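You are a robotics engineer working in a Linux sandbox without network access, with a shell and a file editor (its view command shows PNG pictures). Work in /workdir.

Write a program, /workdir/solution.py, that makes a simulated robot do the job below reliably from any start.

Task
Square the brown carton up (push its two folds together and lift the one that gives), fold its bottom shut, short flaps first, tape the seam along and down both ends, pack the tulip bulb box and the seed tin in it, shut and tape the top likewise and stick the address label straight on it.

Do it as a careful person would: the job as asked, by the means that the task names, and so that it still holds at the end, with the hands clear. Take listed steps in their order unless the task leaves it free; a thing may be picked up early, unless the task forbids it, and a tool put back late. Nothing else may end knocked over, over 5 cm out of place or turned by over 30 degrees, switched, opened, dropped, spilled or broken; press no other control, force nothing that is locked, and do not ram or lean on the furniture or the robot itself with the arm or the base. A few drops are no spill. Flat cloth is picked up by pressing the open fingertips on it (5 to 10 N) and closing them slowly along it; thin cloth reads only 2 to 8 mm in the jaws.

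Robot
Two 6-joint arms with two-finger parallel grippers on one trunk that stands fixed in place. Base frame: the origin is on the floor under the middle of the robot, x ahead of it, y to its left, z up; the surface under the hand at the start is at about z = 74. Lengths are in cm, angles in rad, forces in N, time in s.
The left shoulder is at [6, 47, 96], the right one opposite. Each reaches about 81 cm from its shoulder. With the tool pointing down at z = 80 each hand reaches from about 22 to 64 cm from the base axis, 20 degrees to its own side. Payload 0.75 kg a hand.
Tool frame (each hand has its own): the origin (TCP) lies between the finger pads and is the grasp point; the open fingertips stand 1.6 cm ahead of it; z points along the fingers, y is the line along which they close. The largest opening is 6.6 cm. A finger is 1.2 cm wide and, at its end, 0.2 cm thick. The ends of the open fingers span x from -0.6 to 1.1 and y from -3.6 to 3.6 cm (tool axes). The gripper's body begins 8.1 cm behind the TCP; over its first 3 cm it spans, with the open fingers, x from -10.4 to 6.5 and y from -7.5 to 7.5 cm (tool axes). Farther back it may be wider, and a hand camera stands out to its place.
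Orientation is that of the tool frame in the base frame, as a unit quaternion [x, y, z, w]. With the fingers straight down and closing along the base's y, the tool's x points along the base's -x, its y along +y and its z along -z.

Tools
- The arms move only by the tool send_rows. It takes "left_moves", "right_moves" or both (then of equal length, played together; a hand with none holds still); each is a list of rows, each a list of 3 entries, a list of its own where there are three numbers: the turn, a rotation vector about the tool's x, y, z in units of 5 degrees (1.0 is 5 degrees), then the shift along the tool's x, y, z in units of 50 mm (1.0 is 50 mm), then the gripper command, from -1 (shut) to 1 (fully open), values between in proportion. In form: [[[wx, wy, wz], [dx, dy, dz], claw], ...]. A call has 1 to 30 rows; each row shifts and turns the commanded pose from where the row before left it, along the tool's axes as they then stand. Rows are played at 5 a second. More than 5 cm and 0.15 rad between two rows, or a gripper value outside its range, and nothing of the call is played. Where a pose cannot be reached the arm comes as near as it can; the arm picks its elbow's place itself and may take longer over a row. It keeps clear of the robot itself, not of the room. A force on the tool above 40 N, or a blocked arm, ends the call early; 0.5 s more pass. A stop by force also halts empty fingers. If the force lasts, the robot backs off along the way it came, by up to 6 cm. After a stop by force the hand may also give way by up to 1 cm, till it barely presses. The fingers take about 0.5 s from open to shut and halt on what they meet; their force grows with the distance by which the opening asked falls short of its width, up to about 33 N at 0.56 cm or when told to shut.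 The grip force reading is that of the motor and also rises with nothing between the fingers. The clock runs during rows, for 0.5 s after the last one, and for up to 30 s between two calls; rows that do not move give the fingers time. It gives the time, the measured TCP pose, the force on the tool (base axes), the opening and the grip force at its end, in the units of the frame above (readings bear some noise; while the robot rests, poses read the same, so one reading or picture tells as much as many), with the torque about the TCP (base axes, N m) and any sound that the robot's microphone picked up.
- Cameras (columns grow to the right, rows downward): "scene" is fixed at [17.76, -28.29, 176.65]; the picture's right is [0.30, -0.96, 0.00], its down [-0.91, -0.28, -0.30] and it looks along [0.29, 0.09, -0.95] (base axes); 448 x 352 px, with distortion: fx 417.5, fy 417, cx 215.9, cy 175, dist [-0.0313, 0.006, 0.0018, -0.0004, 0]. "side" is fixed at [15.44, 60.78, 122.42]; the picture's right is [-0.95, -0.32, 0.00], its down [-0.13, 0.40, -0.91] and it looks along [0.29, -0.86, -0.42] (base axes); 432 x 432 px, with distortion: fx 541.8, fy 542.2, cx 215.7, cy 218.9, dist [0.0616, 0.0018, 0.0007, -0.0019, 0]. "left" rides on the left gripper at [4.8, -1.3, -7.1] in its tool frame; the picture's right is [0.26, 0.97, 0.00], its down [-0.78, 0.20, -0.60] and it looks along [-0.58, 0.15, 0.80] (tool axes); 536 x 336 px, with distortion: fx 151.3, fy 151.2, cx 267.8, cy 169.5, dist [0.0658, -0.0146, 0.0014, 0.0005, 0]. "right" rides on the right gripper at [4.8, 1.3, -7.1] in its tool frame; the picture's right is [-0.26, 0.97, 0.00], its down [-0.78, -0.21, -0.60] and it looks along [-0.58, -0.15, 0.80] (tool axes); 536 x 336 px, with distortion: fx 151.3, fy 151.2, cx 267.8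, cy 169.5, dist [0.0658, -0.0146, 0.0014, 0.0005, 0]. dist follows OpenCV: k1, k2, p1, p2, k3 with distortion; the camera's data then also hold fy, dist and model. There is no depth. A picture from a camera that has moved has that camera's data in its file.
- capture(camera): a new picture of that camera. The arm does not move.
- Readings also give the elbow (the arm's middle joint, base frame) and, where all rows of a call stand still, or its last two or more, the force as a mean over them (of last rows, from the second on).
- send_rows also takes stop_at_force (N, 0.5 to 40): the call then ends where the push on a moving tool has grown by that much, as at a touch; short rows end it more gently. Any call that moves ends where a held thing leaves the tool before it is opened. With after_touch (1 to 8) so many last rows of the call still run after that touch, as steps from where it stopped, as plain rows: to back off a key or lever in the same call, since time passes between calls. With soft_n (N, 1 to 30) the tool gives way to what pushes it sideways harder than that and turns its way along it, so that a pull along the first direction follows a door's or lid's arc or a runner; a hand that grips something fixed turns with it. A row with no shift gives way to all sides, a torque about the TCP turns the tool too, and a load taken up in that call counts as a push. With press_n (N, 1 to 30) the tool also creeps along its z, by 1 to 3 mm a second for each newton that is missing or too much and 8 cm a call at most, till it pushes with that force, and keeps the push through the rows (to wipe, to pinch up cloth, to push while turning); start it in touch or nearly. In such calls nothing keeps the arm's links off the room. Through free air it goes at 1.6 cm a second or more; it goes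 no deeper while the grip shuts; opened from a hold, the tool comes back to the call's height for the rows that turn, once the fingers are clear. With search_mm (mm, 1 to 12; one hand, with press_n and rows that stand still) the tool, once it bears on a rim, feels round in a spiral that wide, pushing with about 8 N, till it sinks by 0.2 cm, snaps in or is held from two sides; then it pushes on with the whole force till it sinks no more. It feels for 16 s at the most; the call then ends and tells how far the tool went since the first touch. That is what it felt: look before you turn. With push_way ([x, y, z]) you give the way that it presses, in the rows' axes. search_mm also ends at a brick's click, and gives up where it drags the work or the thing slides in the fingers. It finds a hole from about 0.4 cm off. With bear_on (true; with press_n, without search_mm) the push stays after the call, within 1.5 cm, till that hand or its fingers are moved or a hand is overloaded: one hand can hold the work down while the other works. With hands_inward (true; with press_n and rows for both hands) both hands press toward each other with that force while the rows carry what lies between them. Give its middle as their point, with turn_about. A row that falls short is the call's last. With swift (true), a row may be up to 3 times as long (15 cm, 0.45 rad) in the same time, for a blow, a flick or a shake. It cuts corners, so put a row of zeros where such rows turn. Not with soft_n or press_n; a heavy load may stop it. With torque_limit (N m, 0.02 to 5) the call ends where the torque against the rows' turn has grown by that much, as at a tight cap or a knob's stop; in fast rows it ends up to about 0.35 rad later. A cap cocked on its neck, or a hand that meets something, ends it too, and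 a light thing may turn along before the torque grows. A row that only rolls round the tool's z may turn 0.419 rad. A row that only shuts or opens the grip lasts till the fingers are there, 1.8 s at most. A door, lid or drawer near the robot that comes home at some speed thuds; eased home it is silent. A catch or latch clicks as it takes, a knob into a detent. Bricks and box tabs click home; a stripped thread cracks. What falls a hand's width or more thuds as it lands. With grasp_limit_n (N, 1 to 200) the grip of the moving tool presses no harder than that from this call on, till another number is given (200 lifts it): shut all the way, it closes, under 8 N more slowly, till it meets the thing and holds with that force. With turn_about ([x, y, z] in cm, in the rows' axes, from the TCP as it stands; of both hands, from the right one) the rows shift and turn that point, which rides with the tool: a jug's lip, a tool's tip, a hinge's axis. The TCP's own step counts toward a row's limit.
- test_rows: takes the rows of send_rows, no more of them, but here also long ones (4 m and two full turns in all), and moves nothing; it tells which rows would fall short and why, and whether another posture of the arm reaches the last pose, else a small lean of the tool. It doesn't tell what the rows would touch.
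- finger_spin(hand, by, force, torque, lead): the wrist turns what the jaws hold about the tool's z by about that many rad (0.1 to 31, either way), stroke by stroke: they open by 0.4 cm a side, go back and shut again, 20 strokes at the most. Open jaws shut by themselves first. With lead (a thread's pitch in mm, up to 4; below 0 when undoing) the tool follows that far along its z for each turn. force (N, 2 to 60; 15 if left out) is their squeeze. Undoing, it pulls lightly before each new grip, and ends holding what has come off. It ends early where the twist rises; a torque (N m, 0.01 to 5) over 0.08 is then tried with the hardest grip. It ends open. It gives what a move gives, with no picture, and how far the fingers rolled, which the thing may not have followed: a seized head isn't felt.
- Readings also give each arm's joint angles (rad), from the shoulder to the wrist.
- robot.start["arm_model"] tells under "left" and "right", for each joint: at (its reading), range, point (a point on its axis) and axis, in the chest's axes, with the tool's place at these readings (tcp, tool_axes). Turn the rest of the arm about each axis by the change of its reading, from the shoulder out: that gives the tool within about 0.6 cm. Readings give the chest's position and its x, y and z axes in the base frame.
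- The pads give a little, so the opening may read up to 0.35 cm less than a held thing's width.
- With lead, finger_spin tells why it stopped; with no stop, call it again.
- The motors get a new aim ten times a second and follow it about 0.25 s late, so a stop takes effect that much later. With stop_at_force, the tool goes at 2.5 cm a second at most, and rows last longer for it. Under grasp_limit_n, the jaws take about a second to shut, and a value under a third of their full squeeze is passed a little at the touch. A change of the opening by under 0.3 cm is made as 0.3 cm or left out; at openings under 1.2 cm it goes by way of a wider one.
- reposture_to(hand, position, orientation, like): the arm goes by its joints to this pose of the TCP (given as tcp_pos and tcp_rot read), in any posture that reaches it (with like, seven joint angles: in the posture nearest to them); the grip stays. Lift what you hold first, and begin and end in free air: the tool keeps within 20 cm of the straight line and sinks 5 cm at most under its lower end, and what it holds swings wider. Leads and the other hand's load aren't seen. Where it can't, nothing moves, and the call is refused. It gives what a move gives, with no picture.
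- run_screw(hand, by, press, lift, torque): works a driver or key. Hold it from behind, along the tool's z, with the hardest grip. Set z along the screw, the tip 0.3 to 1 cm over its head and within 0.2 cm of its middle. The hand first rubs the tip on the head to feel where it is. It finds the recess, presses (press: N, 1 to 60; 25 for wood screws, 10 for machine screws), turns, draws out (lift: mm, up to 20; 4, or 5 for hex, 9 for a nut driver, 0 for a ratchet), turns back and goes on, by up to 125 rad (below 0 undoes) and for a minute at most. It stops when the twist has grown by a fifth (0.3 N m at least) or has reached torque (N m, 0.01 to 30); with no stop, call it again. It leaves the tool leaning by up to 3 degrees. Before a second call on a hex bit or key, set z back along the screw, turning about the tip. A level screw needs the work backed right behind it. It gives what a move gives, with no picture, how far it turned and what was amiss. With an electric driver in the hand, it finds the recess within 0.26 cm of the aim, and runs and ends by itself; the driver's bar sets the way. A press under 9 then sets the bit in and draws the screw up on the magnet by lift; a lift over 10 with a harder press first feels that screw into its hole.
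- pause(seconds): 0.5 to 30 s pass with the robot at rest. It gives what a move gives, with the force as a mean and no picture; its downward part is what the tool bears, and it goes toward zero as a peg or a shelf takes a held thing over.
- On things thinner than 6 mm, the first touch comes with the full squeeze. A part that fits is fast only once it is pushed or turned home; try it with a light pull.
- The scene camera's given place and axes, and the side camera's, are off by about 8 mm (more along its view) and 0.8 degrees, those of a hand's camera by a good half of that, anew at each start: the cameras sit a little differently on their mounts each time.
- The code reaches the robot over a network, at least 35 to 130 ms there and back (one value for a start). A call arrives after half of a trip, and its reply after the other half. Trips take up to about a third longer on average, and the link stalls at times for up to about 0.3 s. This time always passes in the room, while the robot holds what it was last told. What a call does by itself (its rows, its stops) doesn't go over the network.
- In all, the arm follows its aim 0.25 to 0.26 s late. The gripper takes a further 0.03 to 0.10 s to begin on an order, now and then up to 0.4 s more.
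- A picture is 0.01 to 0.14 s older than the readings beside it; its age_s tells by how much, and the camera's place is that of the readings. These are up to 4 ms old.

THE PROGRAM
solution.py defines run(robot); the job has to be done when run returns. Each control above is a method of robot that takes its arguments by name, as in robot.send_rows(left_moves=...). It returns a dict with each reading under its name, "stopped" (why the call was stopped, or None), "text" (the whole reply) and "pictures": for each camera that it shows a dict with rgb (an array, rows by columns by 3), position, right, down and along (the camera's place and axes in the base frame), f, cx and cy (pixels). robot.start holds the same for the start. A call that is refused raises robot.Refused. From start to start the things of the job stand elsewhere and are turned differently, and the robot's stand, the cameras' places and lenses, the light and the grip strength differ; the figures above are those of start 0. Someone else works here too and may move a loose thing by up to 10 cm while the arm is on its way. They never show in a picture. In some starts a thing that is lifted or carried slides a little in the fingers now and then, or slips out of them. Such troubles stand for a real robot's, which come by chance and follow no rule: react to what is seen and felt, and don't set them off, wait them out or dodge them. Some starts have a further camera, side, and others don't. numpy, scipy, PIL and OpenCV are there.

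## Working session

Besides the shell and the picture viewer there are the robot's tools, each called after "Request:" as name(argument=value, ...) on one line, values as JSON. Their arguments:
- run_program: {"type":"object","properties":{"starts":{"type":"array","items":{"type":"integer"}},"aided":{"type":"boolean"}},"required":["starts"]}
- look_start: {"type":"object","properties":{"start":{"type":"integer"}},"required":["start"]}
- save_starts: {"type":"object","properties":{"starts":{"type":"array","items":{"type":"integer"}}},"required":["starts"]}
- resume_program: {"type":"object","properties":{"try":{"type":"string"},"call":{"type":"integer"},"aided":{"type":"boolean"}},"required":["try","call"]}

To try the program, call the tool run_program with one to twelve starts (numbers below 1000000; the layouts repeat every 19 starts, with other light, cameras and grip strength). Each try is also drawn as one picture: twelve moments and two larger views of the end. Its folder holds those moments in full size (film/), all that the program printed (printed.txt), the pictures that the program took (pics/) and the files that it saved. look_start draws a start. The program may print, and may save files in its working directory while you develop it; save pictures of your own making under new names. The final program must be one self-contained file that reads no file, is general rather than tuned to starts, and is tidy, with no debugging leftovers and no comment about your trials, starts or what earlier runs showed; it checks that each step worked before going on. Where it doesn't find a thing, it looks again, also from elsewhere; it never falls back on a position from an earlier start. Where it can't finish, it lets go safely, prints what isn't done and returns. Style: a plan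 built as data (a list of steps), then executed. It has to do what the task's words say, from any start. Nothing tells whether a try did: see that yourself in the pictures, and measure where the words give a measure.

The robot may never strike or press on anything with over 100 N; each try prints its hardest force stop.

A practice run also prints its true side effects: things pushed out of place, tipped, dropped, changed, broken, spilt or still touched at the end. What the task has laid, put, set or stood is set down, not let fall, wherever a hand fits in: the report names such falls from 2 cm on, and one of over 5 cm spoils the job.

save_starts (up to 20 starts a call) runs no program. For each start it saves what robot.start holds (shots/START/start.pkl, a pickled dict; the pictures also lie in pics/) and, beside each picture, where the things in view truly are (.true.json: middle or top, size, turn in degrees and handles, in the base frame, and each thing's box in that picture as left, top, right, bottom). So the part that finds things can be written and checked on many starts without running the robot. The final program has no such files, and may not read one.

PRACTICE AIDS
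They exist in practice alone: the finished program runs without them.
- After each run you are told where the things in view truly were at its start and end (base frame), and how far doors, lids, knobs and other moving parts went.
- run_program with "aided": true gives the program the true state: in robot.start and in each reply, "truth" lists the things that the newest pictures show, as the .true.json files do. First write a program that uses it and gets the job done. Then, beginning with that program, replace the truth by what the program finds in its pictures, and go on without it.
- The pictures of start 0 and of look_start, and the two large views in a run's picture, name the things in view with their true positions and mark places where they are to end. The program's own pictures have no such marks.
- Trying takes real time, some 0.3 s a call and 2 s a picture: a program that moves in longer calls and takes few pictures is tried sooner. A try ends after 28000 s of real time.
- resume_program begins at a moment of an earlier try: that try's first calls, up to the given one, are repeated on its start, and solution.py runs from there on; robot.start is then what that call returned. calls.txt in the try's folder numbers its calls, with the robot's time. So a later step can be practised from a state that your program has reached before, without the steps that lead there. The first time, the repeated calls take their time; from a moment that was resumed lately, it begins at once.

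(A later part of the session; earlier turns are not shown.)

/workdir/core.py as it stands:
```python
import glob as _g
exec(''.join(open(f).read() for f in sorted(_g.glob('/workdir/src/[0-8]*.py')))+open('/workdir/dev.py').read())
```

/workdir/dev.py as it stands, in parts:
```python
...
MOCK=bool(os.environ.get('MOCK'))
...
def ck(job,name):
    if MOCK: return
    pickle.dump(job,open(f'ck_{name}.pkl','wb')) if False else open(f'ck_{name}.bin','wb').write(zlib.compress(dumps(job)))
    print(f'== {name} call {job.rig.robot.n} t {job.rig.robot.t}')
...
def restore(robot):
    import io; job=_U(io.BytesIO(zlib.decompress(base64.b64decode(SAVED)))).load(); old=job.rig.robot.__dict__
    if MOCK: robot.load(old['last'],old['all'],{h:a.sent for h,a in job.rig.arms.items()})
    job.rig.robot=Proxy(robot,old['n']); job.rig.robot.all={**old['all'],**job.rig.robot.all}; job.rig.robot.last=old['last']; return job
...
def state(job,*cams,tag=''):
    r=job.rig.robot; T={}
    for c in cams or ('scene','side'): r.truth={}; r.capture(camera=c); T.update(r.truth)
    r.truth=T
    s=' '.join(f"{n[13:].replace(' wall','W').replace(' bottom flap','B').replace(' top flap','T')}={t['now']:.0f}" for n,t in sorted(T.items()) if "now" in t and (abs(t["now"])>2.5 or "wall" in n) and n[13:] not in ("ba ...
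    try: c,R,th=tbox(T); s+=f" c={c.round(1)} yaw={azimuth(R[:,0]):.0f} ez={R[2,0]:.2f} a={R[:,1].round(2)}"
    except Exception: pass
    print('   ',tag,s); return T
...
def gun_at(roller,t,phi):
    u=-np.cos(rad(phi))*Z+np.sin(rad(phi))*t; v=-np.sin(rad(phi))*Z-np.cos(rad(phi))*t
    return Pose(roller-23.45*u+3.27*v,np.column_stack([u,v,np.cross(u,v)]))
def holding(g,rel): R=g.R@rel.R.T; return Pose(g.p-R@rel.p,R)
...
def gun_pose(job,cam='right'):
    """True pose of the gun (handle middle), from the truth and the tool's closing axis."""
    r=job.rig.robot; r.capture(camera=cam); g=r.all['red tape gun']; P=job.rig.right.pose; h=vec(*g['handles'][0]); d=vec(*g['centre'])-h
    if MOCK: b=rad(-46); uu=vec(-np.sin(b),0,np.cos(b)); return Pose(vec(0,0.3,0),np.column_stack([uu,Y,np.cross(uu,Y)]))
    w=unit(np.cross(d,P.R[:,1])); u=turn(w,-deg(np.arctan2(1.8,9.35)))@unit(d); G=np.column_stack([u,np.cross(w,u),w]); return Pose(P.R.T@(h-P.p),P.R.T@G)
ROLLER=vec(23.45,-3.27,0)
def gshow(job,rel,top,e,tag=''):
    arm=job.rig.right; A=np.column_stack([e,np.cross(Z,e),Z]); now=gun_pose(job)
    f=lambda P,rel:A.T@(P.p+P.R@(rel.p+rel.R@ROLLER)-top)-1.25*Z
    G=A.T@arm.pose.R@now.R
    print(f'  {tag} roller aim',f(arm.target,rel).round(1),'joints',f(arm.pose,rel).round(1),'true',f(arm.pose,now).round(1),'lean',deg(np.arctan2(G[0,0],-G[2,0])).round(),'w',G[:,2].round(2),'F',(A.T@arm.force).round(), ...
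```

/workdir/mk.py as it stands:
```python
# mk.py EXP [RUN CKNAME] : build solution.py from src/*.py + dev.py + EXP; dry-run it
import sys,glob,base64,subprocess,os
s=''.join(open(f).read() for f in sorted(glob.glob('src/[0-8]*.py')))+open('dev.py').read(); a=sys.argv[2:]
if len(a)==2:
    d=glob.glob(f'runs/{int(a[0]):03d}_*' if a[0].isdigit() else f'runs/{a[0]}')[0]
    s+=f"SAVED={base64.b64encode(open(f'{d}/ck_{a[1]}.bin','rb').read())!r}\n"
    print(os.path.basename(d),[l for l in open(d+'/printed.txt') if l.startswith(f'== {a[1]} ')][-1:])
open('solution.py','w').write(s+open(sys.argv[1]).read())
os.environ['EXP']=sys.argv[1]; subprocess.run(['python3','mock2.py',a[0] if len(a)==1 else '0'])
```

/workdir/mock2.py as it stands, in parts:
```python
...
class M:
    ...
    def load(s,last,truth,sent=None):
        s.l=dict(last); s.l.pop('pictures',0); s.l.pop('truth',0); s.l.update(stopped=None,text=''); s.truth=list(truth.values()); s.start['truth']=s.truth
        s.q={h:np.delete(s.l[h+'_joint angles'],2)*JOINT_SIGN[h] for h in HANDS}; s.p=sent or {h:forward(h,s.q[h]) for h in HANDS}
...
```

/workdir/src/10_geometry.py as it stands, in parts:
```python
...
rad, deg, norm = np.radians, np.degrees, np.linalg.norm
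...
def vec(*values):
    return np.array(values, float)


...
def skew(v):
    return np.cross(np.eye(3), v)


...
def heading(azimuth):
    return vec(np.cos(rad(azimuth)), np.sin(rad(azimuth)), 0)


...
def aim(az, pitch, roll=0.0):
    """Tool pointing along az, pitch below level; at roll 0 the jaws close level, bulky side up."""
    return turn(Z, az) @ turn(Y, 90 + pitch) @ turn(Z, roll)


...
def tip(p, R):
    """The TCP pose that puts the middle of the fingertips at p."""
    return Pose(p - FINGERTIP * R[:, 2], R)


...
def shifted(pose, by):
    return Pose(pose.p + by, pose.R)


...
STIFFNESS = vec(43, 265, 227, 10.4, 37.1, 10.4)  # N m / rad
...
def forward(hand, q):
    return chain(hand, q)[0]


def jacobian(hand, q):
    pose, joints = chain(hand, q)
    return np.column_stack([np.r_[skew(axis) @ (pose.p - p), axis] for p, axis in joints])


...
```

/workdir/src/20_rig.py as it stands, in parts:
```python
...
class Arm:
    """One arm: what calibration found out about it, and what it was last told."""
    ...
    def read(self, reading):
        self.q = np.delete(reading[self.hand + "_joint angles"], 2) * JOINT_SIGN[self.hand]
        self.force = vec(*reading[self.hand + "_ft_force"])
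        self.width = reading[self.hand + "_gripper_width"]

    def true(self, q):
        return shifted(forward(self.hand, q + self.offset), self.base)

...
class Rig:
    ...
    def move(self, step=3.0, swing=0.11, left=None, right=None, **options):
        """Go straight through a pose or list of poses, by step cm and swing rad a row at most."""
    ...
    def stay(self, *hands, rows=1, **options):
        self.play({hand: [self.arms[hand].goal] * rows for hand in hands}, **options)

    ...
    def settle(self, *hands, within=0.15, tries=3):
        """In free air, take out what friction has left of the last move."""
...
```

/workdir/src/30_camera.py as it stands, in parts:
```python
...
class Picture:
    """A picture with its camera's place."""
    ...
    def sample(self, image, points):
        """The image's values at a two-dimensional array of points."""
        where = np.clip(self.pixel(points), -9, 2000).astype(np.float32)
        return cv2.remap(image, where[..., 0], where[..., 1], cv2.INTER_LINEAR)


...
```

View /workdir/v/a.png

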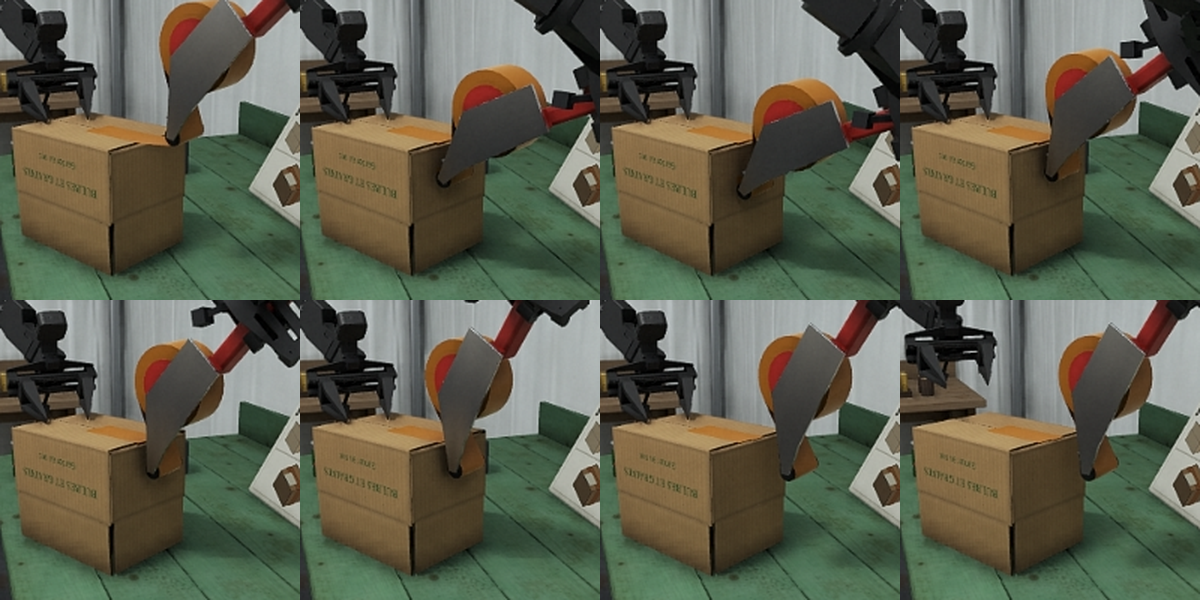

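```bash
cd /workdir && cp e.py e_tape1.py
python3 - <<'EOF'
from PIL import Image
import glob
F=sorted(glob.glob('runs/064_start4/pics/*side.png')); S=sorted(glob.glob('runs/064_start4/film/*.png'))
im=Image.new('RGB',(1200,400))
for i,f in enumerate((F[-6],F[-1])): im.paste(Image.open(f).crop((170,180,270,280)).resize((400,400),Image.LANCZOS),(400*i,0))
x=Image.open(S[-1]); print(x.size); im.paste(x.crop((260,150,420,310)).resize((400,400),Image.LANCZOS),(800,0))
im.save('v/a.png')
EOF
```

```text
(640, 400)
```

View /workdir/v/a.png

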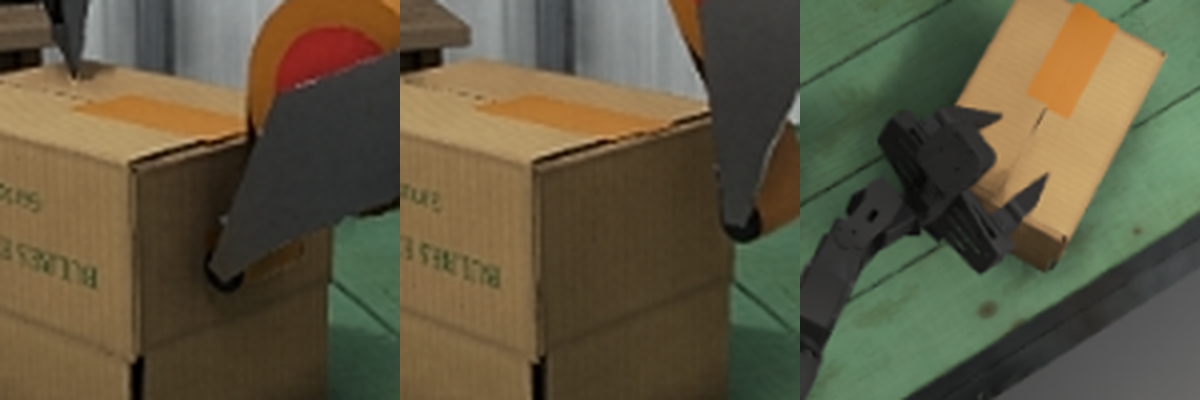

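```bash
cd /workdir && cat > e.py <<'EOF'
@safe
def run(robot):
    job=restore(robot); rig=job.rig; r=rig.robot; arm=rig.right
    c=vec(37.6,-13.6,86.6); yaw=-61; e=heading(yaw); a=heading(yaw+90); top=c+5.33*Z
    rel=gun_pose(job); arm.lever=rel.p+rel.R@ROLLER; arm.load=(3.0,rel.p+rel.R@vec(10,1.5,0)); arm.push=0*Z; arm.trim=np.zeros(6)
    H=lambda s,z,phi:holding(gun_at(top+s*e+(z+1.25)*Z,e,phi),rel)
    A=[];B=[]
    for k in ((4,4,-40),(16,5,-20),(18,3,-70),(10,4,-5),(18,-4,-60),(16,5,-40),(8,5,-60),(0,3,-40)):
        rig.move(right=H(*k),hold=1); q=arm.goal; R=forward('right',q).R; J=jacobian('right',q); cols=[np.r_[Z,skew(R@rel.p)@Z],np.r_[0,0,0,skew(R@rel.R[:,0])@Z],np.r_[0,0,0,skew(R@rel.R[:,1])@Z]]
        A.append(np.column_stack([J.T@w/100/STIFFNESS for w in cols])); B.append(q-arm.q); print(deg(B[-1]).round(1),end=' ')
    if not MOCK:
        x=np.linalg.lstsq(np.vstack(A),np.concatenate(B),rcond=None)[0]; W=3+x[0]; m=(vec(30,4.5)+x[1:])/W; print('\nweight',W,m,'res',deg(np.concatenate(B)-np.vstack(A)@x).reshape(-1,6).std(0)); arm.load=(W,rel.p+rel.R@vec(*m,0))
    rig.move(right=H(0,2,-40)); rel=gshow(job,rel,top,e,'free')
    rig.move(right=H(0,0,-40),step=0.7,push={'right':-3*Z}); gshow(job,rel,top,e,'press')
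    for s in (5,9.5):
        rig.move(right=H(s,0,-40),step=0.7,push={'right':-3*Z+0.5*e}); gshow(job,rel,top,e)
    ck(job,'end')
    rig.move(right=H(11.5,0,-55),step=0.7,push={'right':-3*Z}); gshow(job,rel,top,e)
    rig.move(right=H(12.1,-1.5,-70),step=1,push={'right':-1*Z-1*e}); gshow(job,rel,top,e)
    for z,F in ((-2,4),(-4,4),(-6,4),(-8,4)):
        rig.move(right=H(12.1,z,-75),step=0.7,push={'right':-F*e}); gshow(job,rel,top,e)
    state(job,'side'); ck(job,'down')
    for phi in (-50,-42,-35):
        rig.move(right=H(12.1,-8,phi),step=1.5); gshow(job,rel,top,e)
    rig.move(right=H(20,-8,-35),step=1,push={'right':0*Z}); gshow(job,rel,top,e); state(job,'side'); ck(job,'cut')
EOF
python3 mk.py e.py 63 above
```

```text
mock ok, calls 22 rows 131 min room 0.631 hands near (e.py line: cm) {}
063_start4 ['== above call 212 t 312.3\n']
```

Request:
resume_program(try="063_start4", call=212, aided=true)

```text
start 4: the program ran to its end; ended at 353 s after 39 calls; force stops 0; side effects: order carton back bottom is still touched; order carton front bottom is still touched; order gun is still touched; picture: runs/065_start4/film.png
truly, at the start (base frame, cm): brown carton middle [36.9, -9.4, 74.2], turned -96.0 degrees; tulip bulb box middle [34.3, 11.4, 77.5], turned -30.0 degrees; brown carton inside top [32.4, -8.9, 81.8], turned -96.0 degrees; seed tin middle [30.4, 23.0, 77.7], turned 141.0 degrees; address label middle [55.1, 17.2, 81.5], turned -88.0 degrees; brown carton left wall middle [37.2, -6.4, 74.8], turned to 2.0 degrees (shut 90.0, open 0.0); brown carton left bottom flap middle [28.8, -5.5, 74.8], turned to 0.0 degrees (shut 90.0, open 0.0); brown carton front bottom flap middle [28.0, -8.4, 74.2], turned to 0.0 degrees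 (shut 90.0, open 0.0); brown carton back wall middle [35.3, -24.3, 75.1], turned to 178.0 degrees (shut 90.0, open 0.0); brown carton left top flap middle [45.6, -7.3, 74.8], turned to 0.0 degrees (shut 90.0, open 0.0); brown carton back bottom flap middle [26.4, -23.3, 75.1], turned to 0.0 degrees (shut 90.0, open 0.0); brown carton front top flap middle [45.7, -10.3, 74.2], turned to 0.0 degrees (shut 90.0, open 0.0); brown carton right wall middle [35.0, -27.3, 74.4], turned to 2.0 degrees (shut 90.0, open 0.0); brown carton back top flap middle [44.1, -25.2, 75.1], turned to 0.0 degrees (shut 90.0, open 0.0); brown carton right bottom flap middle [26.5, -26.4, 74.4], turned to -0.0 degrees (shut 90.0, open 0.0); label feeder middle [57.7, 17.3, 77.7], turned -88.0 degrees
truly, at the end (base frame, cm): brown carton middle [31.3, -17.0, 86.6], turned -59.0 degrees; tulip bulb box middle [41.5, 23.2, 77.5], turned -40.0 degrees; brown carton inside top [37.8, -13.0, 91.1], turned -59.0 degrees; seed tin middle [30.4, 23.0, 77.7], turned 141.0 degrees; address label middle [55.1, 17.2, 81.5], turned -88.0 degrees; brown carton left bottom flap middle [34.3, -7.3, 91.3], turned to 90.0 degrees (shut 90.0, open 0.0); brown carton left wall middle [32.4, -4.0, 86.6], turned to 88.7 degrees (shut 90.0, open 0.0); brown carton front bottom flap middle [34.5, -15.0, 91.7], turned to 90.3 degrees (shut 90.0, open 0.0); brown carton back bottom flap middle [41.3, -11.3, 91.7], turned to 90.3 degrees (shut 90.0, open 0.0); red tape gun middle [49.5, -35.0, 99.2], turned 119.0 degrees; brown carton back wall middle [44.6, -9.3, 86.6], turned to 91.3 degrees (shut 90.0, open 0.0); brown carton right bottom flap middle [41.5, -19.0, 91.3], turned to 90.0 degrees (shut 90.0, open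 0.0); brown carton left top flap middle [32.4, -4.0, 78.1], turned to -0.0 degrees (shut 90.0, open 0.0); brown carton front top flap middle [31.4, -16.9, 77.8], turned to 1.8 degrees (shut 90.0, open 0.0); brown carton right wall middle [43.5, -22.3, 86.6], turned to 88.7 degrees (shut 90.0, open 0.0); brown carton right top flap middle [43.4, -22.3, 78.2], turned to 0.3 degrees (shut 90.0, open 0.0)
truly, parts that move: brown carton left wall turns from 90 (shut) to 0 (open) degrees: 2 at the start, 2 to 88.7 on the way, 88.7 at the end; brown carton left bottom flap turns from 90 (shut) to 0 (open) degrees: 0 at the start, 0 to 90 on the way, 90 at the end; brown carton front bottom flap turns from 90 (shut) to 0 (open) degrees: 0 at the start, 0 to 90.3 on the way, 90.3 at the end; brown carton back wall turns from 90 (shut) to 0 (open) degrees: 178 at the start, 91.3 to 178 on the way, 91.3 at the end; brown carton left top flap turns from 90 (shut) to 0 (open) degrees: 0 at the start, 0 to 0 on the way, -0 at the end; brown carton back bottom flap turns from 90 (shut) to 0 (open) degrees: 0 at the start, 0 to 90.3 on the way, 90.3 at the end; brown carton front top flap turns from 90 (shut) to 0 (open) degrees: 0 at the start, 0 to 3.5 on the way, 1.8 at the end; brown carton right wall turns from 90 (shut) to 0 (open) degrees: 2 at the start, 2 to 88.7 on the way, 88.7 at the end
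3.1 -0.8  0.7] [ 0.7  0.8  0.1 -3.4 -0.3  1. ] [ 0.4  1.   0.1 -3.1 -0.5  0.6] [ 0.3  1.1  0.  -2.7  0.   0.9] 
weight -0.9171154399147841 [-52.12  -4.04] res [0.2  0.33 0.28 0.28 0.16 0.2 ]
  free roller aim [ 0. -0.  2.] joints [-0.4 -0.2  2.9] true [-0.6 -0.4  2.7] lean -41.0 w [-0.01  1.    0.01] F [ 1.  4. -3.] wd 2.16
  [ 224 ['heard: rip'] ]
  press roller aim [0. 0. 0.] joints [ 1.  -0.8 -0.3] true [ 0.9 -0.9 -0.2] lean -38.0 w [-0.    1.   -0.01] F [2. 3. 4.] wd 2.16
  [ 226 ['heard: rip'] ]
   roller aim [5. 0. 0.] joints [ 5.7 -1.  -0.6] true [ 5.3 -0.9 -0.1] lean -40.0 w [ 0.01  1.   -0.03] F [-3. -3. -1.] wd 2.16
  [ 228 ['heard: rip, rip'] ]
   roller aim [ 9.5 -0.   0. ] joints [10.1 -1.2 -0.6] true [ 9.6 -0.8 -0.2] lean -41.0 w [ 0.02  1.   -0.03] F [-4. -3.  1.] wd 2.16
== end call 229 t 335.4
   roller aim [11.5 -0.   0. ] joints [13.2 -2.  -3. ] true [12.9 -1.2 -2.8] lean -51.0 w [-0.01  1.   -0.02] F [-3. -3. -5.] wd 2.16
   roller aim [12.1 -0.  -1.5] joints [12.2 -0.8 -2.4] true [12.3  0.  -2.9] lean -67.0 w [-0.  1.  0.] F [-3. -3. -4.] wd 2.16
  [ 234 ['heard: rip'] ]
   roller aim [12.1 -0.  -2. ] joints [11.5 -0.5 -1.8] true [11.8  0.8 -2.8] lean -72.0 w [0.02 1.   0.02] F [ 2. -4. -3.] wd 2.2
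  [ 236 ['heard: rip'] ]
   roller aim [12.1 -0.  -4. ] joints [11.6 -0.4 -3.6] true [11.9  0.9 -4.6] lean -72.0 w [0.02 1.   0.02] F [ 7. -0. -0.] wd 2.2
  [ 238 ['heard: rip'] ]
   roller aim [12.1  0.  -6. ] joints [11.6 -0.4 -5.5] true [12.1  0.6 -6.8] lean -72.0 w [0.01 1.   0.01] F [ 7.  1. -2.] wd 2.22
   roller aim [12.1 -0.  -8. ] joints [11.5 -0.5 -7.8] true [12.   0.5 -9. ] lean -72.0 w [0.01 1.   0.01] F [ 6.  1. -1.] wd 2.22
     backB=90 frontB=90 leftB=90 leftW=89 rightB=90 c=[ 37.8 -13.2  86.7] yaw=-60 ez=0.00 a=[ 0.  0. -1.]
== down call 242 t 346.2
   roller aim [12.1  0.  -8. ] joints [10.5  0.3 -6.7] true [11.9  0.9 -8. ] lean -47.0 w [-0.01  1.    0.04] F [ 8.  5. -4.] wd 2.28
  [ 245 ['heard: snap'] ]
   roller aim [12.1 -0.  -8. ] joints [10.1  0.5 -6.2] true [12.   1.2 -7.5] lean -39.0 w [-0.    1.    0.05] F [ 8.  5. -4.] wd 2.3
   roller aim [12.1 -0.  -8. ] joints [10.1  1.1 -5.7] true [12.4  0.9 -6.8] lean -32.0 w [-0.02  1.    0.03] F [ 7.  5. -2.] wd 2.32
   roller aim [20. -0. -8.] joints [19.9 -0.1 -7.8] true [22.2 -0.1 -8.8] lean -29.0 w [-0.01  1.   -0.01] F [-3. -5. -4.] wd 2.32
     backB=90 frontB=90 leftB=90 leftW=89 rightB=90 c=[ 38.  -13.2  86.6] yaw=-59 ez=0.00 a=[ 0.  0. -1.]
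== cut call 251 t 353.0
```

```bash
cd /workdir && head -4 runs/065_start4/printed.txt; python3 - <<'EOF'
from PIL import Image
import glob
F=sorted(glob.glob('runs/065_start4/pics/*side.png'))
im=Image.new('RGB',(800,400))
for i,f in enumerate(F[-2:]): im.paste(Image.open(f).crop((150,170,280,300)).resize((400,400),Image.LANCZOS),(400*i,0))
im.save('v/a.png')
EOF
```

```text
[ 0.1  0.8  0.4 -2.5 -0.2  0.4] [ 0.4  1.   0.1 -2.1 -0.1  0.3] [ 0.4  0.2  0.7 -3.5 -0.8  0.8] [0.1 1.2 0.4 0.1 0.  0.3] [ 0.5  0.5  0.7 -3.1 -0.8  0.7] [ 0.7  0.8  0.1 -3.4 -0.3  1. ] [ 0.4  1.   0.1 -3.1 -0.5  0.6] [ 0.3  1.1  0.  -2.7  0.   0.9] 
weight -0.9171154399147841 [-52.12  -4.04] res [0.2  0.33 0.28 0.28 0.16 0.2 ]
  free roller aim [ 0. -0.  2.] joints [-0.4 -0.2  2.9] true [-0.6 -0.4  2.7] lean -41.0 w [-0.01  1.    0.01] F [ 1.  4. -3.] wd 2.16
  [ 224 ['heard: rip'] ]
```

View /workdir/v/a.png

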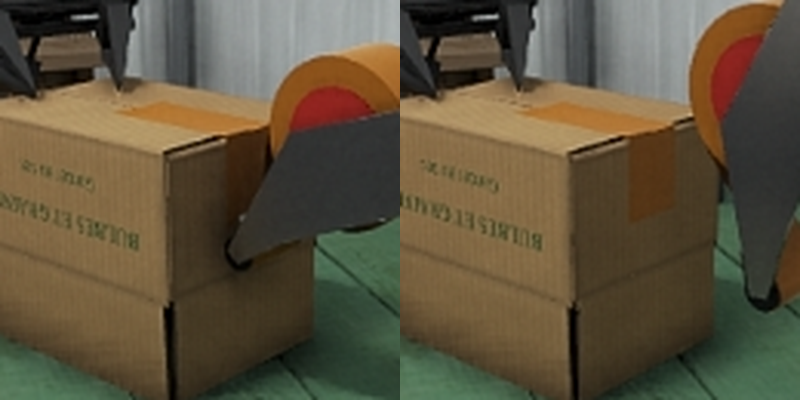

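```bash
cd /workdir && cp e.py e_tape2.py
cat > e.py <<'EOF'
@safe
def run(robot):
    job=restore(robot); rig=job.rig; r=rig.robot; arm=rig.right
    c=vec(38,-13.2,86.6); yaw=-59; e=heading(yaw); a=heading(yaw+90); top=c+5.33*Z
    rel=gun_pose(job); arm.lever=rel.p+rel.R@ROLLER
    H=lambda s,z,phi:holding(gun_at(top+s*e+(z+1.25)*Z,e,phi),rel)
    L=lambda z:tip(top-3*e+5.7*a+z*Z,aim(yaw-42,35,0))
    rig.move(left=[shifted(rig.left.target,4*Z),L(4),L(2)],push={'left':0*Z},grip={'left':-1}); rig.settle('left'); rig.move(left=L(0.3),step=1); rig.stay('left',rows=3,push={'left':-12*Z}); state(job,'side')
    rig.move(right=[H(20,4,-30),H(5,5,-10),H(-10,5,5),H(-16,3,8),H(-16,-6.5,8)]); rel=gshow(job,rel,top,e,'free'); state(job,'scene')
    rig.move(right=H(-13,-6.5,8),step=1); rel=gshow(job,rel,top,e,'near'); ck(job,'wall')
    for z,F in ((-6.5,2),(-6.5,3),(-4.5,3),(-2.5,3)):
        rig.move(right=H(-12.1,z,8),step=0.7,push={'right':F*e},hold=1); gshow(job,rel,top,e)
    state(job,'scene')
    rig.move(right=H(-12.1,-0.5,8),step=0.7,push={'right':2*e}); gshow(job,rel,top,e)
    rig.move(right=H(-11,0.3,5),step=0.7,push={'right':1*e}); gshow(job,rel,top,e)
    for s in (-9.5,-5,0,4):
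        rig.move(right=H(s,0,5),step=0.7,push={'right':-3*Z}); gshow(job,rel,top,e)
    state(job,'scene','side')
    for phi in (35,43,50):
        rig.move(right=H(4,0,phi),step=1.5); gshow(job,rel,top,e)
    rig.move(right=[H(5,4,40),H(22,6,-20)],step=2,push={'right':0*Z}); rig.move(left=[L(5),shifted(L(10),15*Y)],push={'left':0*Z}); state(job,'scene','side','left'); ck(job,'taped')
EOF
python3 mk.py e.py 65 cut
```

```text
mock ok, calls 23 rows 140 min room 0.073 hands near (e.py line: cm) {}
065_start4 ['== cut call 251 t 353.0\n']
```

Request:
resume_program(try="065_start4", call=251, aided=true)

```text
start 4: the program ran to its end; ended at 397 s after 47 calls; force stops 0; side effects: order gun is still touched; picture: runs/066_start4/film.png
truly, at the start (base frame, cm): brown carton middle [36.9, -9.4, 74.2], turned -96.0 degrees; tulip bulb box middle [34.3, 11.4, 77.5], turned -30.0 degrees; brown carton inside top [32.4, -8.9, 81.8], turned -96.0 degrees; seed tin middle [30.4, 23.0, 77.7], turned 141.0 degrees; address label middle [55.1, 17.2, 81.5], turned -88.0 degrees; brown carton left wall middle [37.2, -6.4, 74.8], turned to 2.0 degrees (shut 90.0, open 0.0); brown carton left bottom flap middle [28.8, -5.5, 74.8], turned to 0.0 degrees (shut 90.0, open 0.0); brown carton front bottom flap middle [28.0, -8.4, 74.2], turned to 0.0 degrees (shut 90.0, open 0.0); brown carton back wall middle [35.3, -24.3, 75.1], turned to 178.0 degrees (shut 90.0, open 0.0); brown carton left top flap middle [45.6, -7.3, 74.8], turned to 0.0 degrees (shut 90.0, open 0.0); brown carton back bottom flap middle [26.4, -23.3, 75.1], turned to 0.0 degrees (shut 90.0, open 0.0); brown carton front top flap middle [45.7, -10.3, 74.2], turned to 0.0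 degrees (shut 90.0, open 0.0); brown carton right wall middle [35.0, -27.3, 74.4], turned to 2.0 degrees (shut 90.0, open 0.0); brown carton back top flap middle [44.1, -25.2, 75.1], turned to 0.0 degrees (shut 90.0, open 0.0); brown carton right bottom flap middle [26.5, -26.4, 74.4], turned to -0.0 degrees (shut 90.0, open 0.0); label feeder middle [57.7, 17.3, 77.7], turned -88.0 degrees
truly, at the end (base frame, cm): brown carton middle [31.6, -16.8, 86.6], turned -58.0 degrees; tulip bulb box middle [41.5, 23.2, 77.5], turned -40.0 degrees; brown carton inside top [38.1, -12.8, 91.1], turned -58.0 degrees; seed tin middle [30.4, 23.0, 77.7], turned 141.0 degrees; address label middle [55.1, 17.2, 81.5], turned -88.0 degrees; red tape gun middle [49.9, -31.9, 114.2], turned 115.0 degrees; brown carton left bottom flap middle [34.5, -7.1, 91.3], turned to 90.0 degrees (shut 90.0, open 0.0); brown carton left wall middle [32.6, -3.8, 86.6], turned to 88.8 degrees (shut 90.0, open 0.0); brown carton back bottom flap middle [41.6, -11.0, 91.7], turned to 90.3 degrees (shut 90.0, open 0.0); brown carton back wall middle [44.8, -9.0, 86.6], turned to 91.2 degrees (shut 90.0, open 0.0); brown carton front bottom flap middle [34.8, -14.8, 91.7], turned to 90.3 degrees (shut 90.0, open 0.0); brown carton left top flap middle [32.6, -3.8, 78.2], turned to -0.0 degrees (shut 90.0, open 0.0); brown carton right bottom flap middle [41.9, -18.7, 91.3], turned to 90.0 degrees (shut 90.0, open 0.0); brown carton back top flap middle [44.7, -9.1, 77.8], turned to 1.7 degrees (shut 90.0, open 0.0); label feeder middle [57.7, 17.3, 77.7], turned -88.0 degrees; brown carton right wall middle [43.8, -22.0, 86.6], turned to 88.8 degrees (shut 90.0, open 0.0)
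truly, parts that move: brown carton left wall turns from 90 (shut) to 0 (open) degrees: 2 at the start, 2 to 88.8 on the way, 88.8 at the end; brown carton left bottom flap turns from 90 (shut) to 0 (open) degrees: 0 at the start, 0 to 90 on the way, 90 at the end; brown carton front bottom flap turns from 90 (shut) to 0 (open) degrees: 0 at the start, 0 to 90.3 on the way, 90.3 at the end; brown carton back wall turns from 90 (shut) to 0 (open) degrees: 178 at the start, 91.2 to 178 on the way, 91.2 at the end; brown carton left top flap turns from 90 (shut) to 0 (open) degrees: 0 at the start, 0 to 0 on the way, -0 at the end; brown carton back bottom flap turns from 90 (shut) to 0 (open) degrees: 0 at the start, 0 to 90.3 on the way, 90.3 at the end; brown carton front top flap turns from 90 (shut) to 0 (open) degrees: 0 at the start, -0.3 to 3.5 on the way, -0 at the end; brown carton right wall turns from 90 (shut) to 0 (open) degrees: 2 at the start, 2 to 88.8 on the way, 88.8 at the end
.7] lean 4.0 w [ 0.  1. -0.] F [-8.  6. -2.] wd 2.18
     backB=90 frontB=90 leftB=90 leftW=89 rightB=90 c=[ 38.  -13.   86.6] yaw=-58 ez=0.00 a=[ 0.  0. -1.]
  near roller aim [-13.    0.   -6.5] joints [-12.9  -0.6  -7.1] true [-12.9  -0.4  -7.2] lean 8.0 w [ 0.01  1.   -0.01] F [-6.  6. -2.] wd 2.18
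== wall call 264 t 368.0
   roller aim [-12.1  -0.   -6.5] joints [-11.   -0.1  -6.8] true [-12.2  -0.1  -7.1] lean 7.0 w [ 0.02  1.   -0.  ] F [-9.  6. -3.] wd 2.16
   roller aim [-12.1  -0.   -6.5] joints [-10.4   0.5  -6.4] true [-12.    0.6  -6.9] lean 6.0 w [0.02 1.   0.01] F [-10.   5.  -2.] wd 2.18
   roller aim [-12.1  -0.   -4.5] joints [-10.3   0.5  -4.2] true [-12.2   0.7  -4.8] lean 5.0 w [0.03 1.   0.02] F [-5.  1. -7.] wd 2.18
   roller aim [-12.1  -0.   -2.5] joints [-10.1   0.6  -1.9] true [-12.1   0.8  -2.4] lean 5.0 w [0.05 1.   0.02] F [-2. -2. -7.] wd 2.18
     backB=90 frontB=90 leftB=90 leftW=89 rightB=90 c=[ 38.  -13.   86.6] yaw=-58 ez=0.00 a=[ 0.  0. -1.]
   roller aim [-12.1  -0.   -0.5] joints [-8.9  0.8  0.4] true [-10.3   1.1  -0. ] lean 8.0 w [0.02 1.   0.03] F [ 5. -5. -7.] wd 2.18
   roller aim [-11.    0.    0.3] joints [-9.4  0.4  0.4] true [-10.6   0.5  -0.1] lean 5.0 w [-0.  1.  0.] F [-7.  6. -0.] wd 2.16
   roller aim [-9.5  0.   0. ] joints [-11.   -2.   -1.6] true [-12.2  -1.9  -2.1] lean 1.0 w [ 0.    1.   -0.05] F [-6.  5. -1.] wd 2.16
   roller aim [-5. -0. -0.] joints [-9.7 -2.9 -1.5] true [-12.1  -2.4  -1.8] lean -7.0 w [ 0.02  1.   -0.05] F [-10.   5.   0.] wd 2.2
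   roller aim [-0. -0.  0.] joints [-6.7 -2.3 -0.5] true [-11.4  -2.2  -0.5] lean -16.0 w [ 0.04  1.   -0.04] F [-10.   5.   3.] wd 2.44
  [ 284 ['heard: rip'] ]
   roller aim [ 4. -0.  0.] joints [ 2.7 -1.   0.2] true [ 2.2 -0.4 -0.1] lean 2.0 w [-0.    1.    0.01] F [-2.  5.  6.] wd 2.16
     backB=90 frontB=90 leftB=90 leftW=89 rightB=90 c=[ 38.  -13.   86.6] yaw=-58 ez=0.00 a=[ 0.  0. -1.]
  [ 288 ['heard: rip'] ]
   roller aim [ 4. -0.  0.] joints [ 3.6 -1.3 -0.9] true [ 4.4  0.1 -0.1] lean 38.0 w [-0.05  1.   -0.01] F [ 5. -4. -0.] wd 2.26
   roller aim [ 4. -0.  0.] joints [ 3.4 -1.  -0.2] true [ 4.3 -0.1  0.9] lean 45.0 w [-0.03  1.   -0.01] F [ 4. -4.  8.] wd 2.26
   roller aim [ 4. -0.  0.] joints [ 3.  -0.3  1. ] true [3.9 0.4 2.7] lean 53.0 w [-0.05  1.    0.  ] F [ 2. -2. 17.] wd 2.28
  [ 294 ['heard: snap'] ]
     backB=90 frontB=90 leftB=90 leftW=89 rightB=90 c=[ 38.2 -12.9  86.6] yaw=-58 ez=0.00 a=[ 0.  0. -1.]
== taped call 298 t 397.0
```

```bash
cd /workdir && head -6 runs/066_start4/printed.txt; python3 - <<'EOF'
from PIL import Image
import glob
F=sorted(glob.glob('runs/066_start4/pics/*scene.png')); G=sorted(glob.glob('runs/066_start4/film/*.png'))
im=Image.new('RGB',(1200,400))
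im.paste(Image.open(F[-1]).crop((130,150,290,310)).resize((400,400),Image.LANCZOS),(0,0))
im.paste(Image.open(G[-1]).crop((240,130,440,330)).resize((400,400),Image.LANCZOS),(400,0))
im.paste(Image.open(sorted(glob.glob('runs/066_start4/pics/*left.png'))[-1]).crop((100,0,436,336)).resize((400,400),Image.LANCZOS),(800,0))
im.save('v/a.png')
EOF
```

```text
     backB=90 frontB=90 leftB=90 leftW=89 rightB=90 c=[ 38.  -13.   86.6] yaw=-58 ez=0.00 a=[ 0.  0. -1.]
  free roller aim [-16.   -0.   -6.5] joints [-16.1  -0.6  -7.4] true [-17.9  -1.   -7.7] lean 4.0 w [ 0.  1. -0.] F [-8.  6. -2.] wd 2.18
     backB=90 frontB=90 leftB=90 leftW=89 rightB=90 c=[ 38.  -13.   86.6] yaw=-58 ez=0.00 a=[ 0.  0. -1.]
  near roller aim [-13.    0.   -6.5] joints [-12.9  -0.6  -7.1] true [-12.9  -0.4  -7.2] lean 8.0 w [ 0.01  1.   -0.01] F [-6.  6. -2.] wd 2.18
== wall call 264 t 368.0
   roller aim [-12.1  -0.   -6.5] joints [-11.   -0.1  -6.8] true [-12.2  -0.1  -7.1] lean 7.0 w [ 0.02  1.   -0.  ] F [-9.  6. -3.] wd 2.16
```

View /workdir/v/a.png

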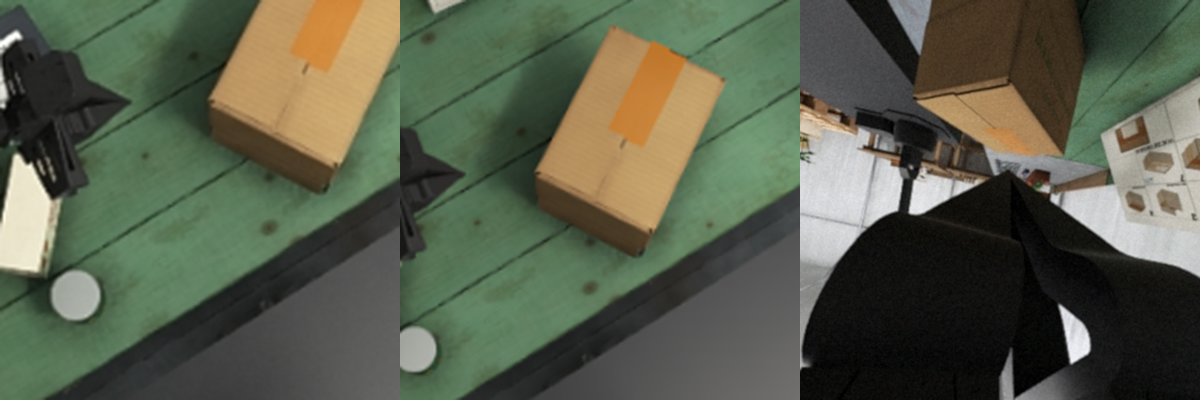

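```bash
cd /workdir && cp e.py e_tape3.py
cat > e.py <<'EOF'
@safe
def run(robot):
    job=restore(robot); rig=job.rig; r=rig.robot; arm=rig.right
    c=vec(38,-13.1,86.6); yaw=-58.5; e=heading(yaw); a=heading(yaw+90); top=c+5.33*Z
    rel=gun_pose(job); arm.lever=rel.p+rel.R@ROLLER
    H=lambda s,z,phi:holding(gun_at(top+s*e+(z+1.25)*Z,e,phi),rel)
    for phi,F in ((8,5),(18,4.5),(27,4.5),(35,4.5)):
        rig.move(right=H(-13,-6.5,phi),push={'right':0*e}); rig.move(right=H(-12.1,-6.5,phi),step=0.5,push={'right':F*e},hold=2)
        rig.move(right=H(-12.1,-4,phi),step=0.7); gshow(job,rel,top,e)
        rig.move(right=H(-13.5,-4,phi),push={'right':0*e})
    state(job,'scene')
EOF
python3 mk.py e.py 66 wall
```

```text
4 1.   0.06] F [-6.  6. -2.] wd 0.0
   roller aim [-12.1  -0.   -4. ] joints [-5.8  2.2 -0.5] true [-5.8  2.2 -0.5] lean 24.0 w [0.04 1.   0.04] F [-6.  6. -2.] wd 0.0
   roller aim [-12.1  -0.   -4. ] joints [-6.3  1.7 -0.9] true [-6.3  1.7 -0.9] lean 33.0 w [0.05 1.   0.03] F [-6.  6. -2.] wd 0.0

  File "solution.py", line 667, in run
    try: f(robot)
         ~^^^^^^^
  File "solution.py", line 702, in run
    rig.move(right=H(-13,-6.5,phi),push={'right':0*e}); rig.move(right=H(-12.1,-6.5,phi),step=0.5,push={'right':F*e},hold=2)
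    ~~~~~~~~^^^^^^^^^^^^^^^^^^^^^^^^^^^^^^^^^^^^^^^^^^
  File "solution.py", line 300, in move
    raise Trouble(f"the {hand} hand cannot reach {path[i + 1].p.round()}")
<run_path>.Trouble: the right hand cannot reach [ 23.  12. 104.]

066_start4 ['== wall call 264 t 368.0\n']
```

```bash
cd /workdir && sed -i 's/,(35,4.5))/)/' e.py && python3 mk.py e.py 66 wall
```

```text
mock ok, calls 12 rows 35 min room 0.081 hands near (e.py line: cm) {}
066_start4 ['== wall call 264 t 368.0\n']
```

Request:
resume_program(try="066_start4", call=264, aided=true)

```text
start 4: the program ran to its end; ended at 383 s after 17 calls; force stops 0; side effects: order carton back bottom is still touched; order gun is still touched; picture: runs/067_start4/film.png
truly, at the start (base frame, cm): brown carton middle [36.9, -9.4, 74.2], turned -96.0 degrees; tulip bulb box middle [34.3, 11.4, 77.5], turned -30.0 degrees; brown carton inside top [32.4, -8.9, 81.8], turned -96.0 degrees; seed tin middle [30.4, 23.0, 77.7], turned 141.0 degrees; address label middle [55.1, 17.2, 81.5], turned -88.0 degrees; brown carton left wall middle [37.2, -6.4, 74.8], turned to 2.0 degrees (shut 90.0, open 0.0); brown carton left bottom flap middle [28.8, -5.5, 74.8], turned to 0.0 degrees (shut 90.0, open 0.0); brown carton front bottom flap middle [28.0, -8.4, 74.2], turned to 0.0 degrees (shut 90.0, open 0.0); brown carton back wall middle [35.3, -24.3, 75.1], turned to 178.0 degrees (shut 90.0, open 0.0); brown carton left top flap middle [45.6, -7.3, 74.8], turned to 0.0 degrees (shut 90.0, open 0.0); brown carton back bottom flap middle [26.4, -23.3, 75.1], turned to 0.0 degrees (shut 90.0, open 0.0); brown carton front top flap middle [45.7, -10.3, 74.2], turned to 0.0 degrees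 (shut 90.0, open 0.0); brown carton right wall middle [35.0, -27.3, 74.4], turned to 2.0 degrees (shut 90.0, open 0.0); brown carton back top flap middle [44.1, -25.2, 75.1], turned to 0.0 degrees (shut 90.0, open 0.0); brown carton right bottom flap middle [26.5, -26.4, 74.4], turned to -0.0 degrees (shut 90.0, open 0.0); label feeder middle [57.7, 17.3, 77.7], turned -88.0 degrees
truly, at the end (base frame, cm): brown carton middle [31.7, -17.2, 86.6], turned -57.0 degrees; tulip bulb box middle [41.5, 23.2, 77.5], turned -40.0 degrees; brown carton inside top [38.2, -13.1, 91.1], turned -57.0 degrees; seed tin middle [30.4, 23.0, 77.7], turned 141.0 degrees; address label middle [55.1, 17.2, 81.5], turned -88.0 degrees; brown carton back bottom flap middle [41.6, -11.3, 91.7], turned to 90.3 degrees (shut 90.0, open 0.0); brown carton left bottom flap middle [34.5, -7.5, 91.3], turned to 90.0 degrees (shut 90.0, open 0.0); brown carton back wall middle [44.8, -9.2, 86.6], turned to 91.3 degrees (shut 90.0, open 0.0); brown carton left wall middle [32.5, -4.2, 86.6], turned to 88.7 degrees (shut 90.0, open 0.0); brown carton front bottom flap middle [34.9, -15.2, 91.7], turned to 90.3 degrees (shut 90.0, open 0.0); red tape gun middle [24.5, 8.2, 98.3], turned -58.0 degrees; brown carton right bottom flap middle [42.0, -19.0, 91.3], turned to 90.0 degrees (shut 90.0, open 0.0); brown carton left top flap middle [32.5, -4.2, 78.2], turned to -0.0 degrees (shut 90.0, open 0.0); brown carton right wall middle [44.0, -22.2, 86.6], turned to 88.7 degrees (shut 90.0, open 0.0); brown carton front top flap middle [31.8, -17.2, 77.8], turned to 1.5 degrees (shut 90.0, open 0.0); brown carton right top flap middle [44.0, -22.2, 78.2], turned to 0.3 degrees (shut 90.0, open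 0.0)
truly, parts that move: brown carton left wall turns from 90 (shut) to 0 (open) degrees: 2 at the start, 2 to 88.7 on the way, 88.7 at the end; brown carton left bottom flap turns from 90 (shut) to 0 (open) degrees: 0 at the start, 0 to 90 on the way, 90 at the end; brown carton front bottom flap turns from 90 (shut) to 0 (open) degrees: 0 at the start, 0 to 90.3 on the way, 90.3 at the end; brown carton back wall turns from 90 (shut) to 0 (open) degrees: 178 at the start, 91.3 to 178 on the way, 91.3 at the end; brown carton left top flap turns from 90 (shut) to 0 (open) degrees: 0 at the start, 0 to 0 on the way, -0 at the end; brown carton back bottom flap turns from 90 (shut) to 0 (open) degrees: 0 at the start, 0 to 90.3 on the way, 90.3 at the end; brown carton front top flap turns from 90 (shut) to 0 (open) degrees: 0 at the start, 0 to 1.8 on the way, 1.5 at the end; brown carton right wall turns from 90 (shut) to 0 (open) degrees: 2 at the start, 2 to 88.7 on the way, 88.7 at the end
  [ 268 ['heard: rip'] ]
   roller aim [-12.1   0.   -4. ] joints [-8.2  1.7 -2.6] true [-12.    1.7  -3.8] lean 2.0 w [0.06 1.   0.03] F [-5. -0. -8.] wd 2.34
   roller aim [-12.1   0.   -4. ] joints [-8.8  1.2 -3.2] true [-11.8   1.3  -4.9] lean 14.0 w [0.05 1.   0.03] F [-5.  0. -7.] wd 2.28
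   roller aim [-12.1  -0.   -4. ] joints [-9.3  0.9 -3. ] true [-11.7   1.   -5.2] lean 22.0 w [0.05 1.   0.04] F [-2. -2. -8.] wd 2.26
     backB=90 frontB=90 leftB=90 leftW=89 rightB=90 c=[ 38.2 -13.2  86.6] yaw=-57 ez=0.00 a=[ 0.  0. -1.]
```

```bash
cd /workdir && cat runs/067_start4/calls.txt | tail -18 | cut -c1-110; python3 - <<'EOF'
from PIL import Image
import glob
F=sorted(glob.glob('runs/067_start4/pics/*right.png')); G=sorted(glob.glob('runs/067_start4/film/*.png'))
im=Image.new('RGB',(1000,336))
im.paste(Image.open(F[-3]).crop((120,0,450,336)),(0,0)); im.paste(Image.open(F[-1]).crop((120,0,450,336)),(330,0))
im.paste(Image.open(G[-1]).crop((230,170,430,370)).resize((336,336),Image.LANCZOS),(660,0))
im.save('v/a.png')
EOF
```

```text
264 368.0 s capture
265 368.1 s capture
266 368.9 s send_rows
267 370.2 s send_rows
268 371.6 s send_rows
269 371.7 s capture
270 372.7 s send_rows
271 373.7 s send_rows
272 375.1 s send_rows
273 376.4 s send_rows
274 376.5 s capture
275 377.5 s send_rows
276 378.6 s send_rows
277 380.0 s send_rows
278 381.4 s send_rows
279 381.5 s capture
280 382.4 s send_rows
281 382.5 s capture
```

View /workdir/v/a.png

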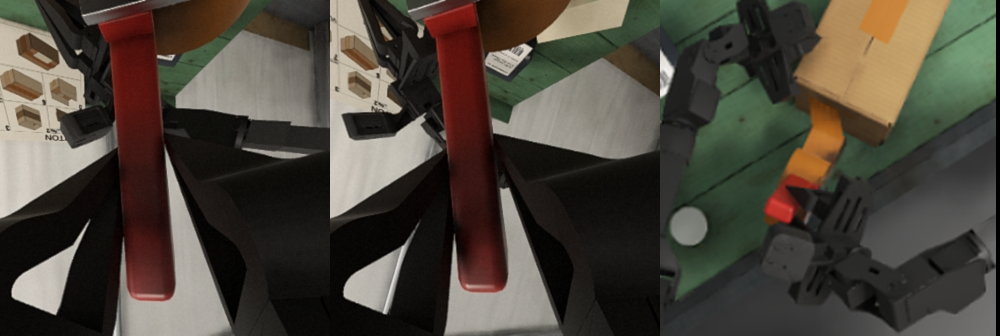

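```bash
cd /workdir
cat > lay2.py <<'EOF'
exec(open('core.py').read())
import pickle,json
from PIL import Image,ImageDraw
tiles=[]
for n in range(19):
    s=pickle.load(open(f'shots/{n}/start.pkl','rb')); P=Picture(s['pictures']['scene']); T={t['name']:t for t in json.load(open(f'shots/{n}/pics/000_scene.true.json'))['things']}
    k=2.4; x,y=np.meshgrid(np.arange(78,12,-1/k),np.arange(45,-75,-1/k),indexing='ij'); im=Image.fromarray(P.sample(P.rgb,np.stack([x,y,x*0+74],-1))); d=ImageDraw.Draw(im)
    px=lambda p:((45-p[1])*k,(78-p[0])*k)
    def rect(c,yaw,sx,sy,col): e=heading(yaw)[:2]; a=heading(yaw+90)[:2]; d.polygon([px(vec(*c[:2])+i*sx/2*e+j*sy/2*a) for i,j in ((1,1),(1,-1),(-1,-1),(-1,1))],outline=col)
    for nm,col in (('tulip bulb box','red'),('seed tin','cyan'),('label feeder','blue')):
        if nm in T: t=T[nm]; rect(t['centre'],t['yaw'],*t['size'][:2],col)
    rect((36,-4),-60,21.7,15.7,'yellow'); d.text((2,2),str(n),fill='red'); tiles.append(im)
w,h=tiles[0].size; M=Image.new('RGB',(w*4,h*5))
for i,t in enumerate(tiles): M.paste(t,(w*(i%4),h*(i//4)))
M.save('v/a.png'); print(M.size)
EOF
python3 lay2.py
```

```text
(1152, 795)
```

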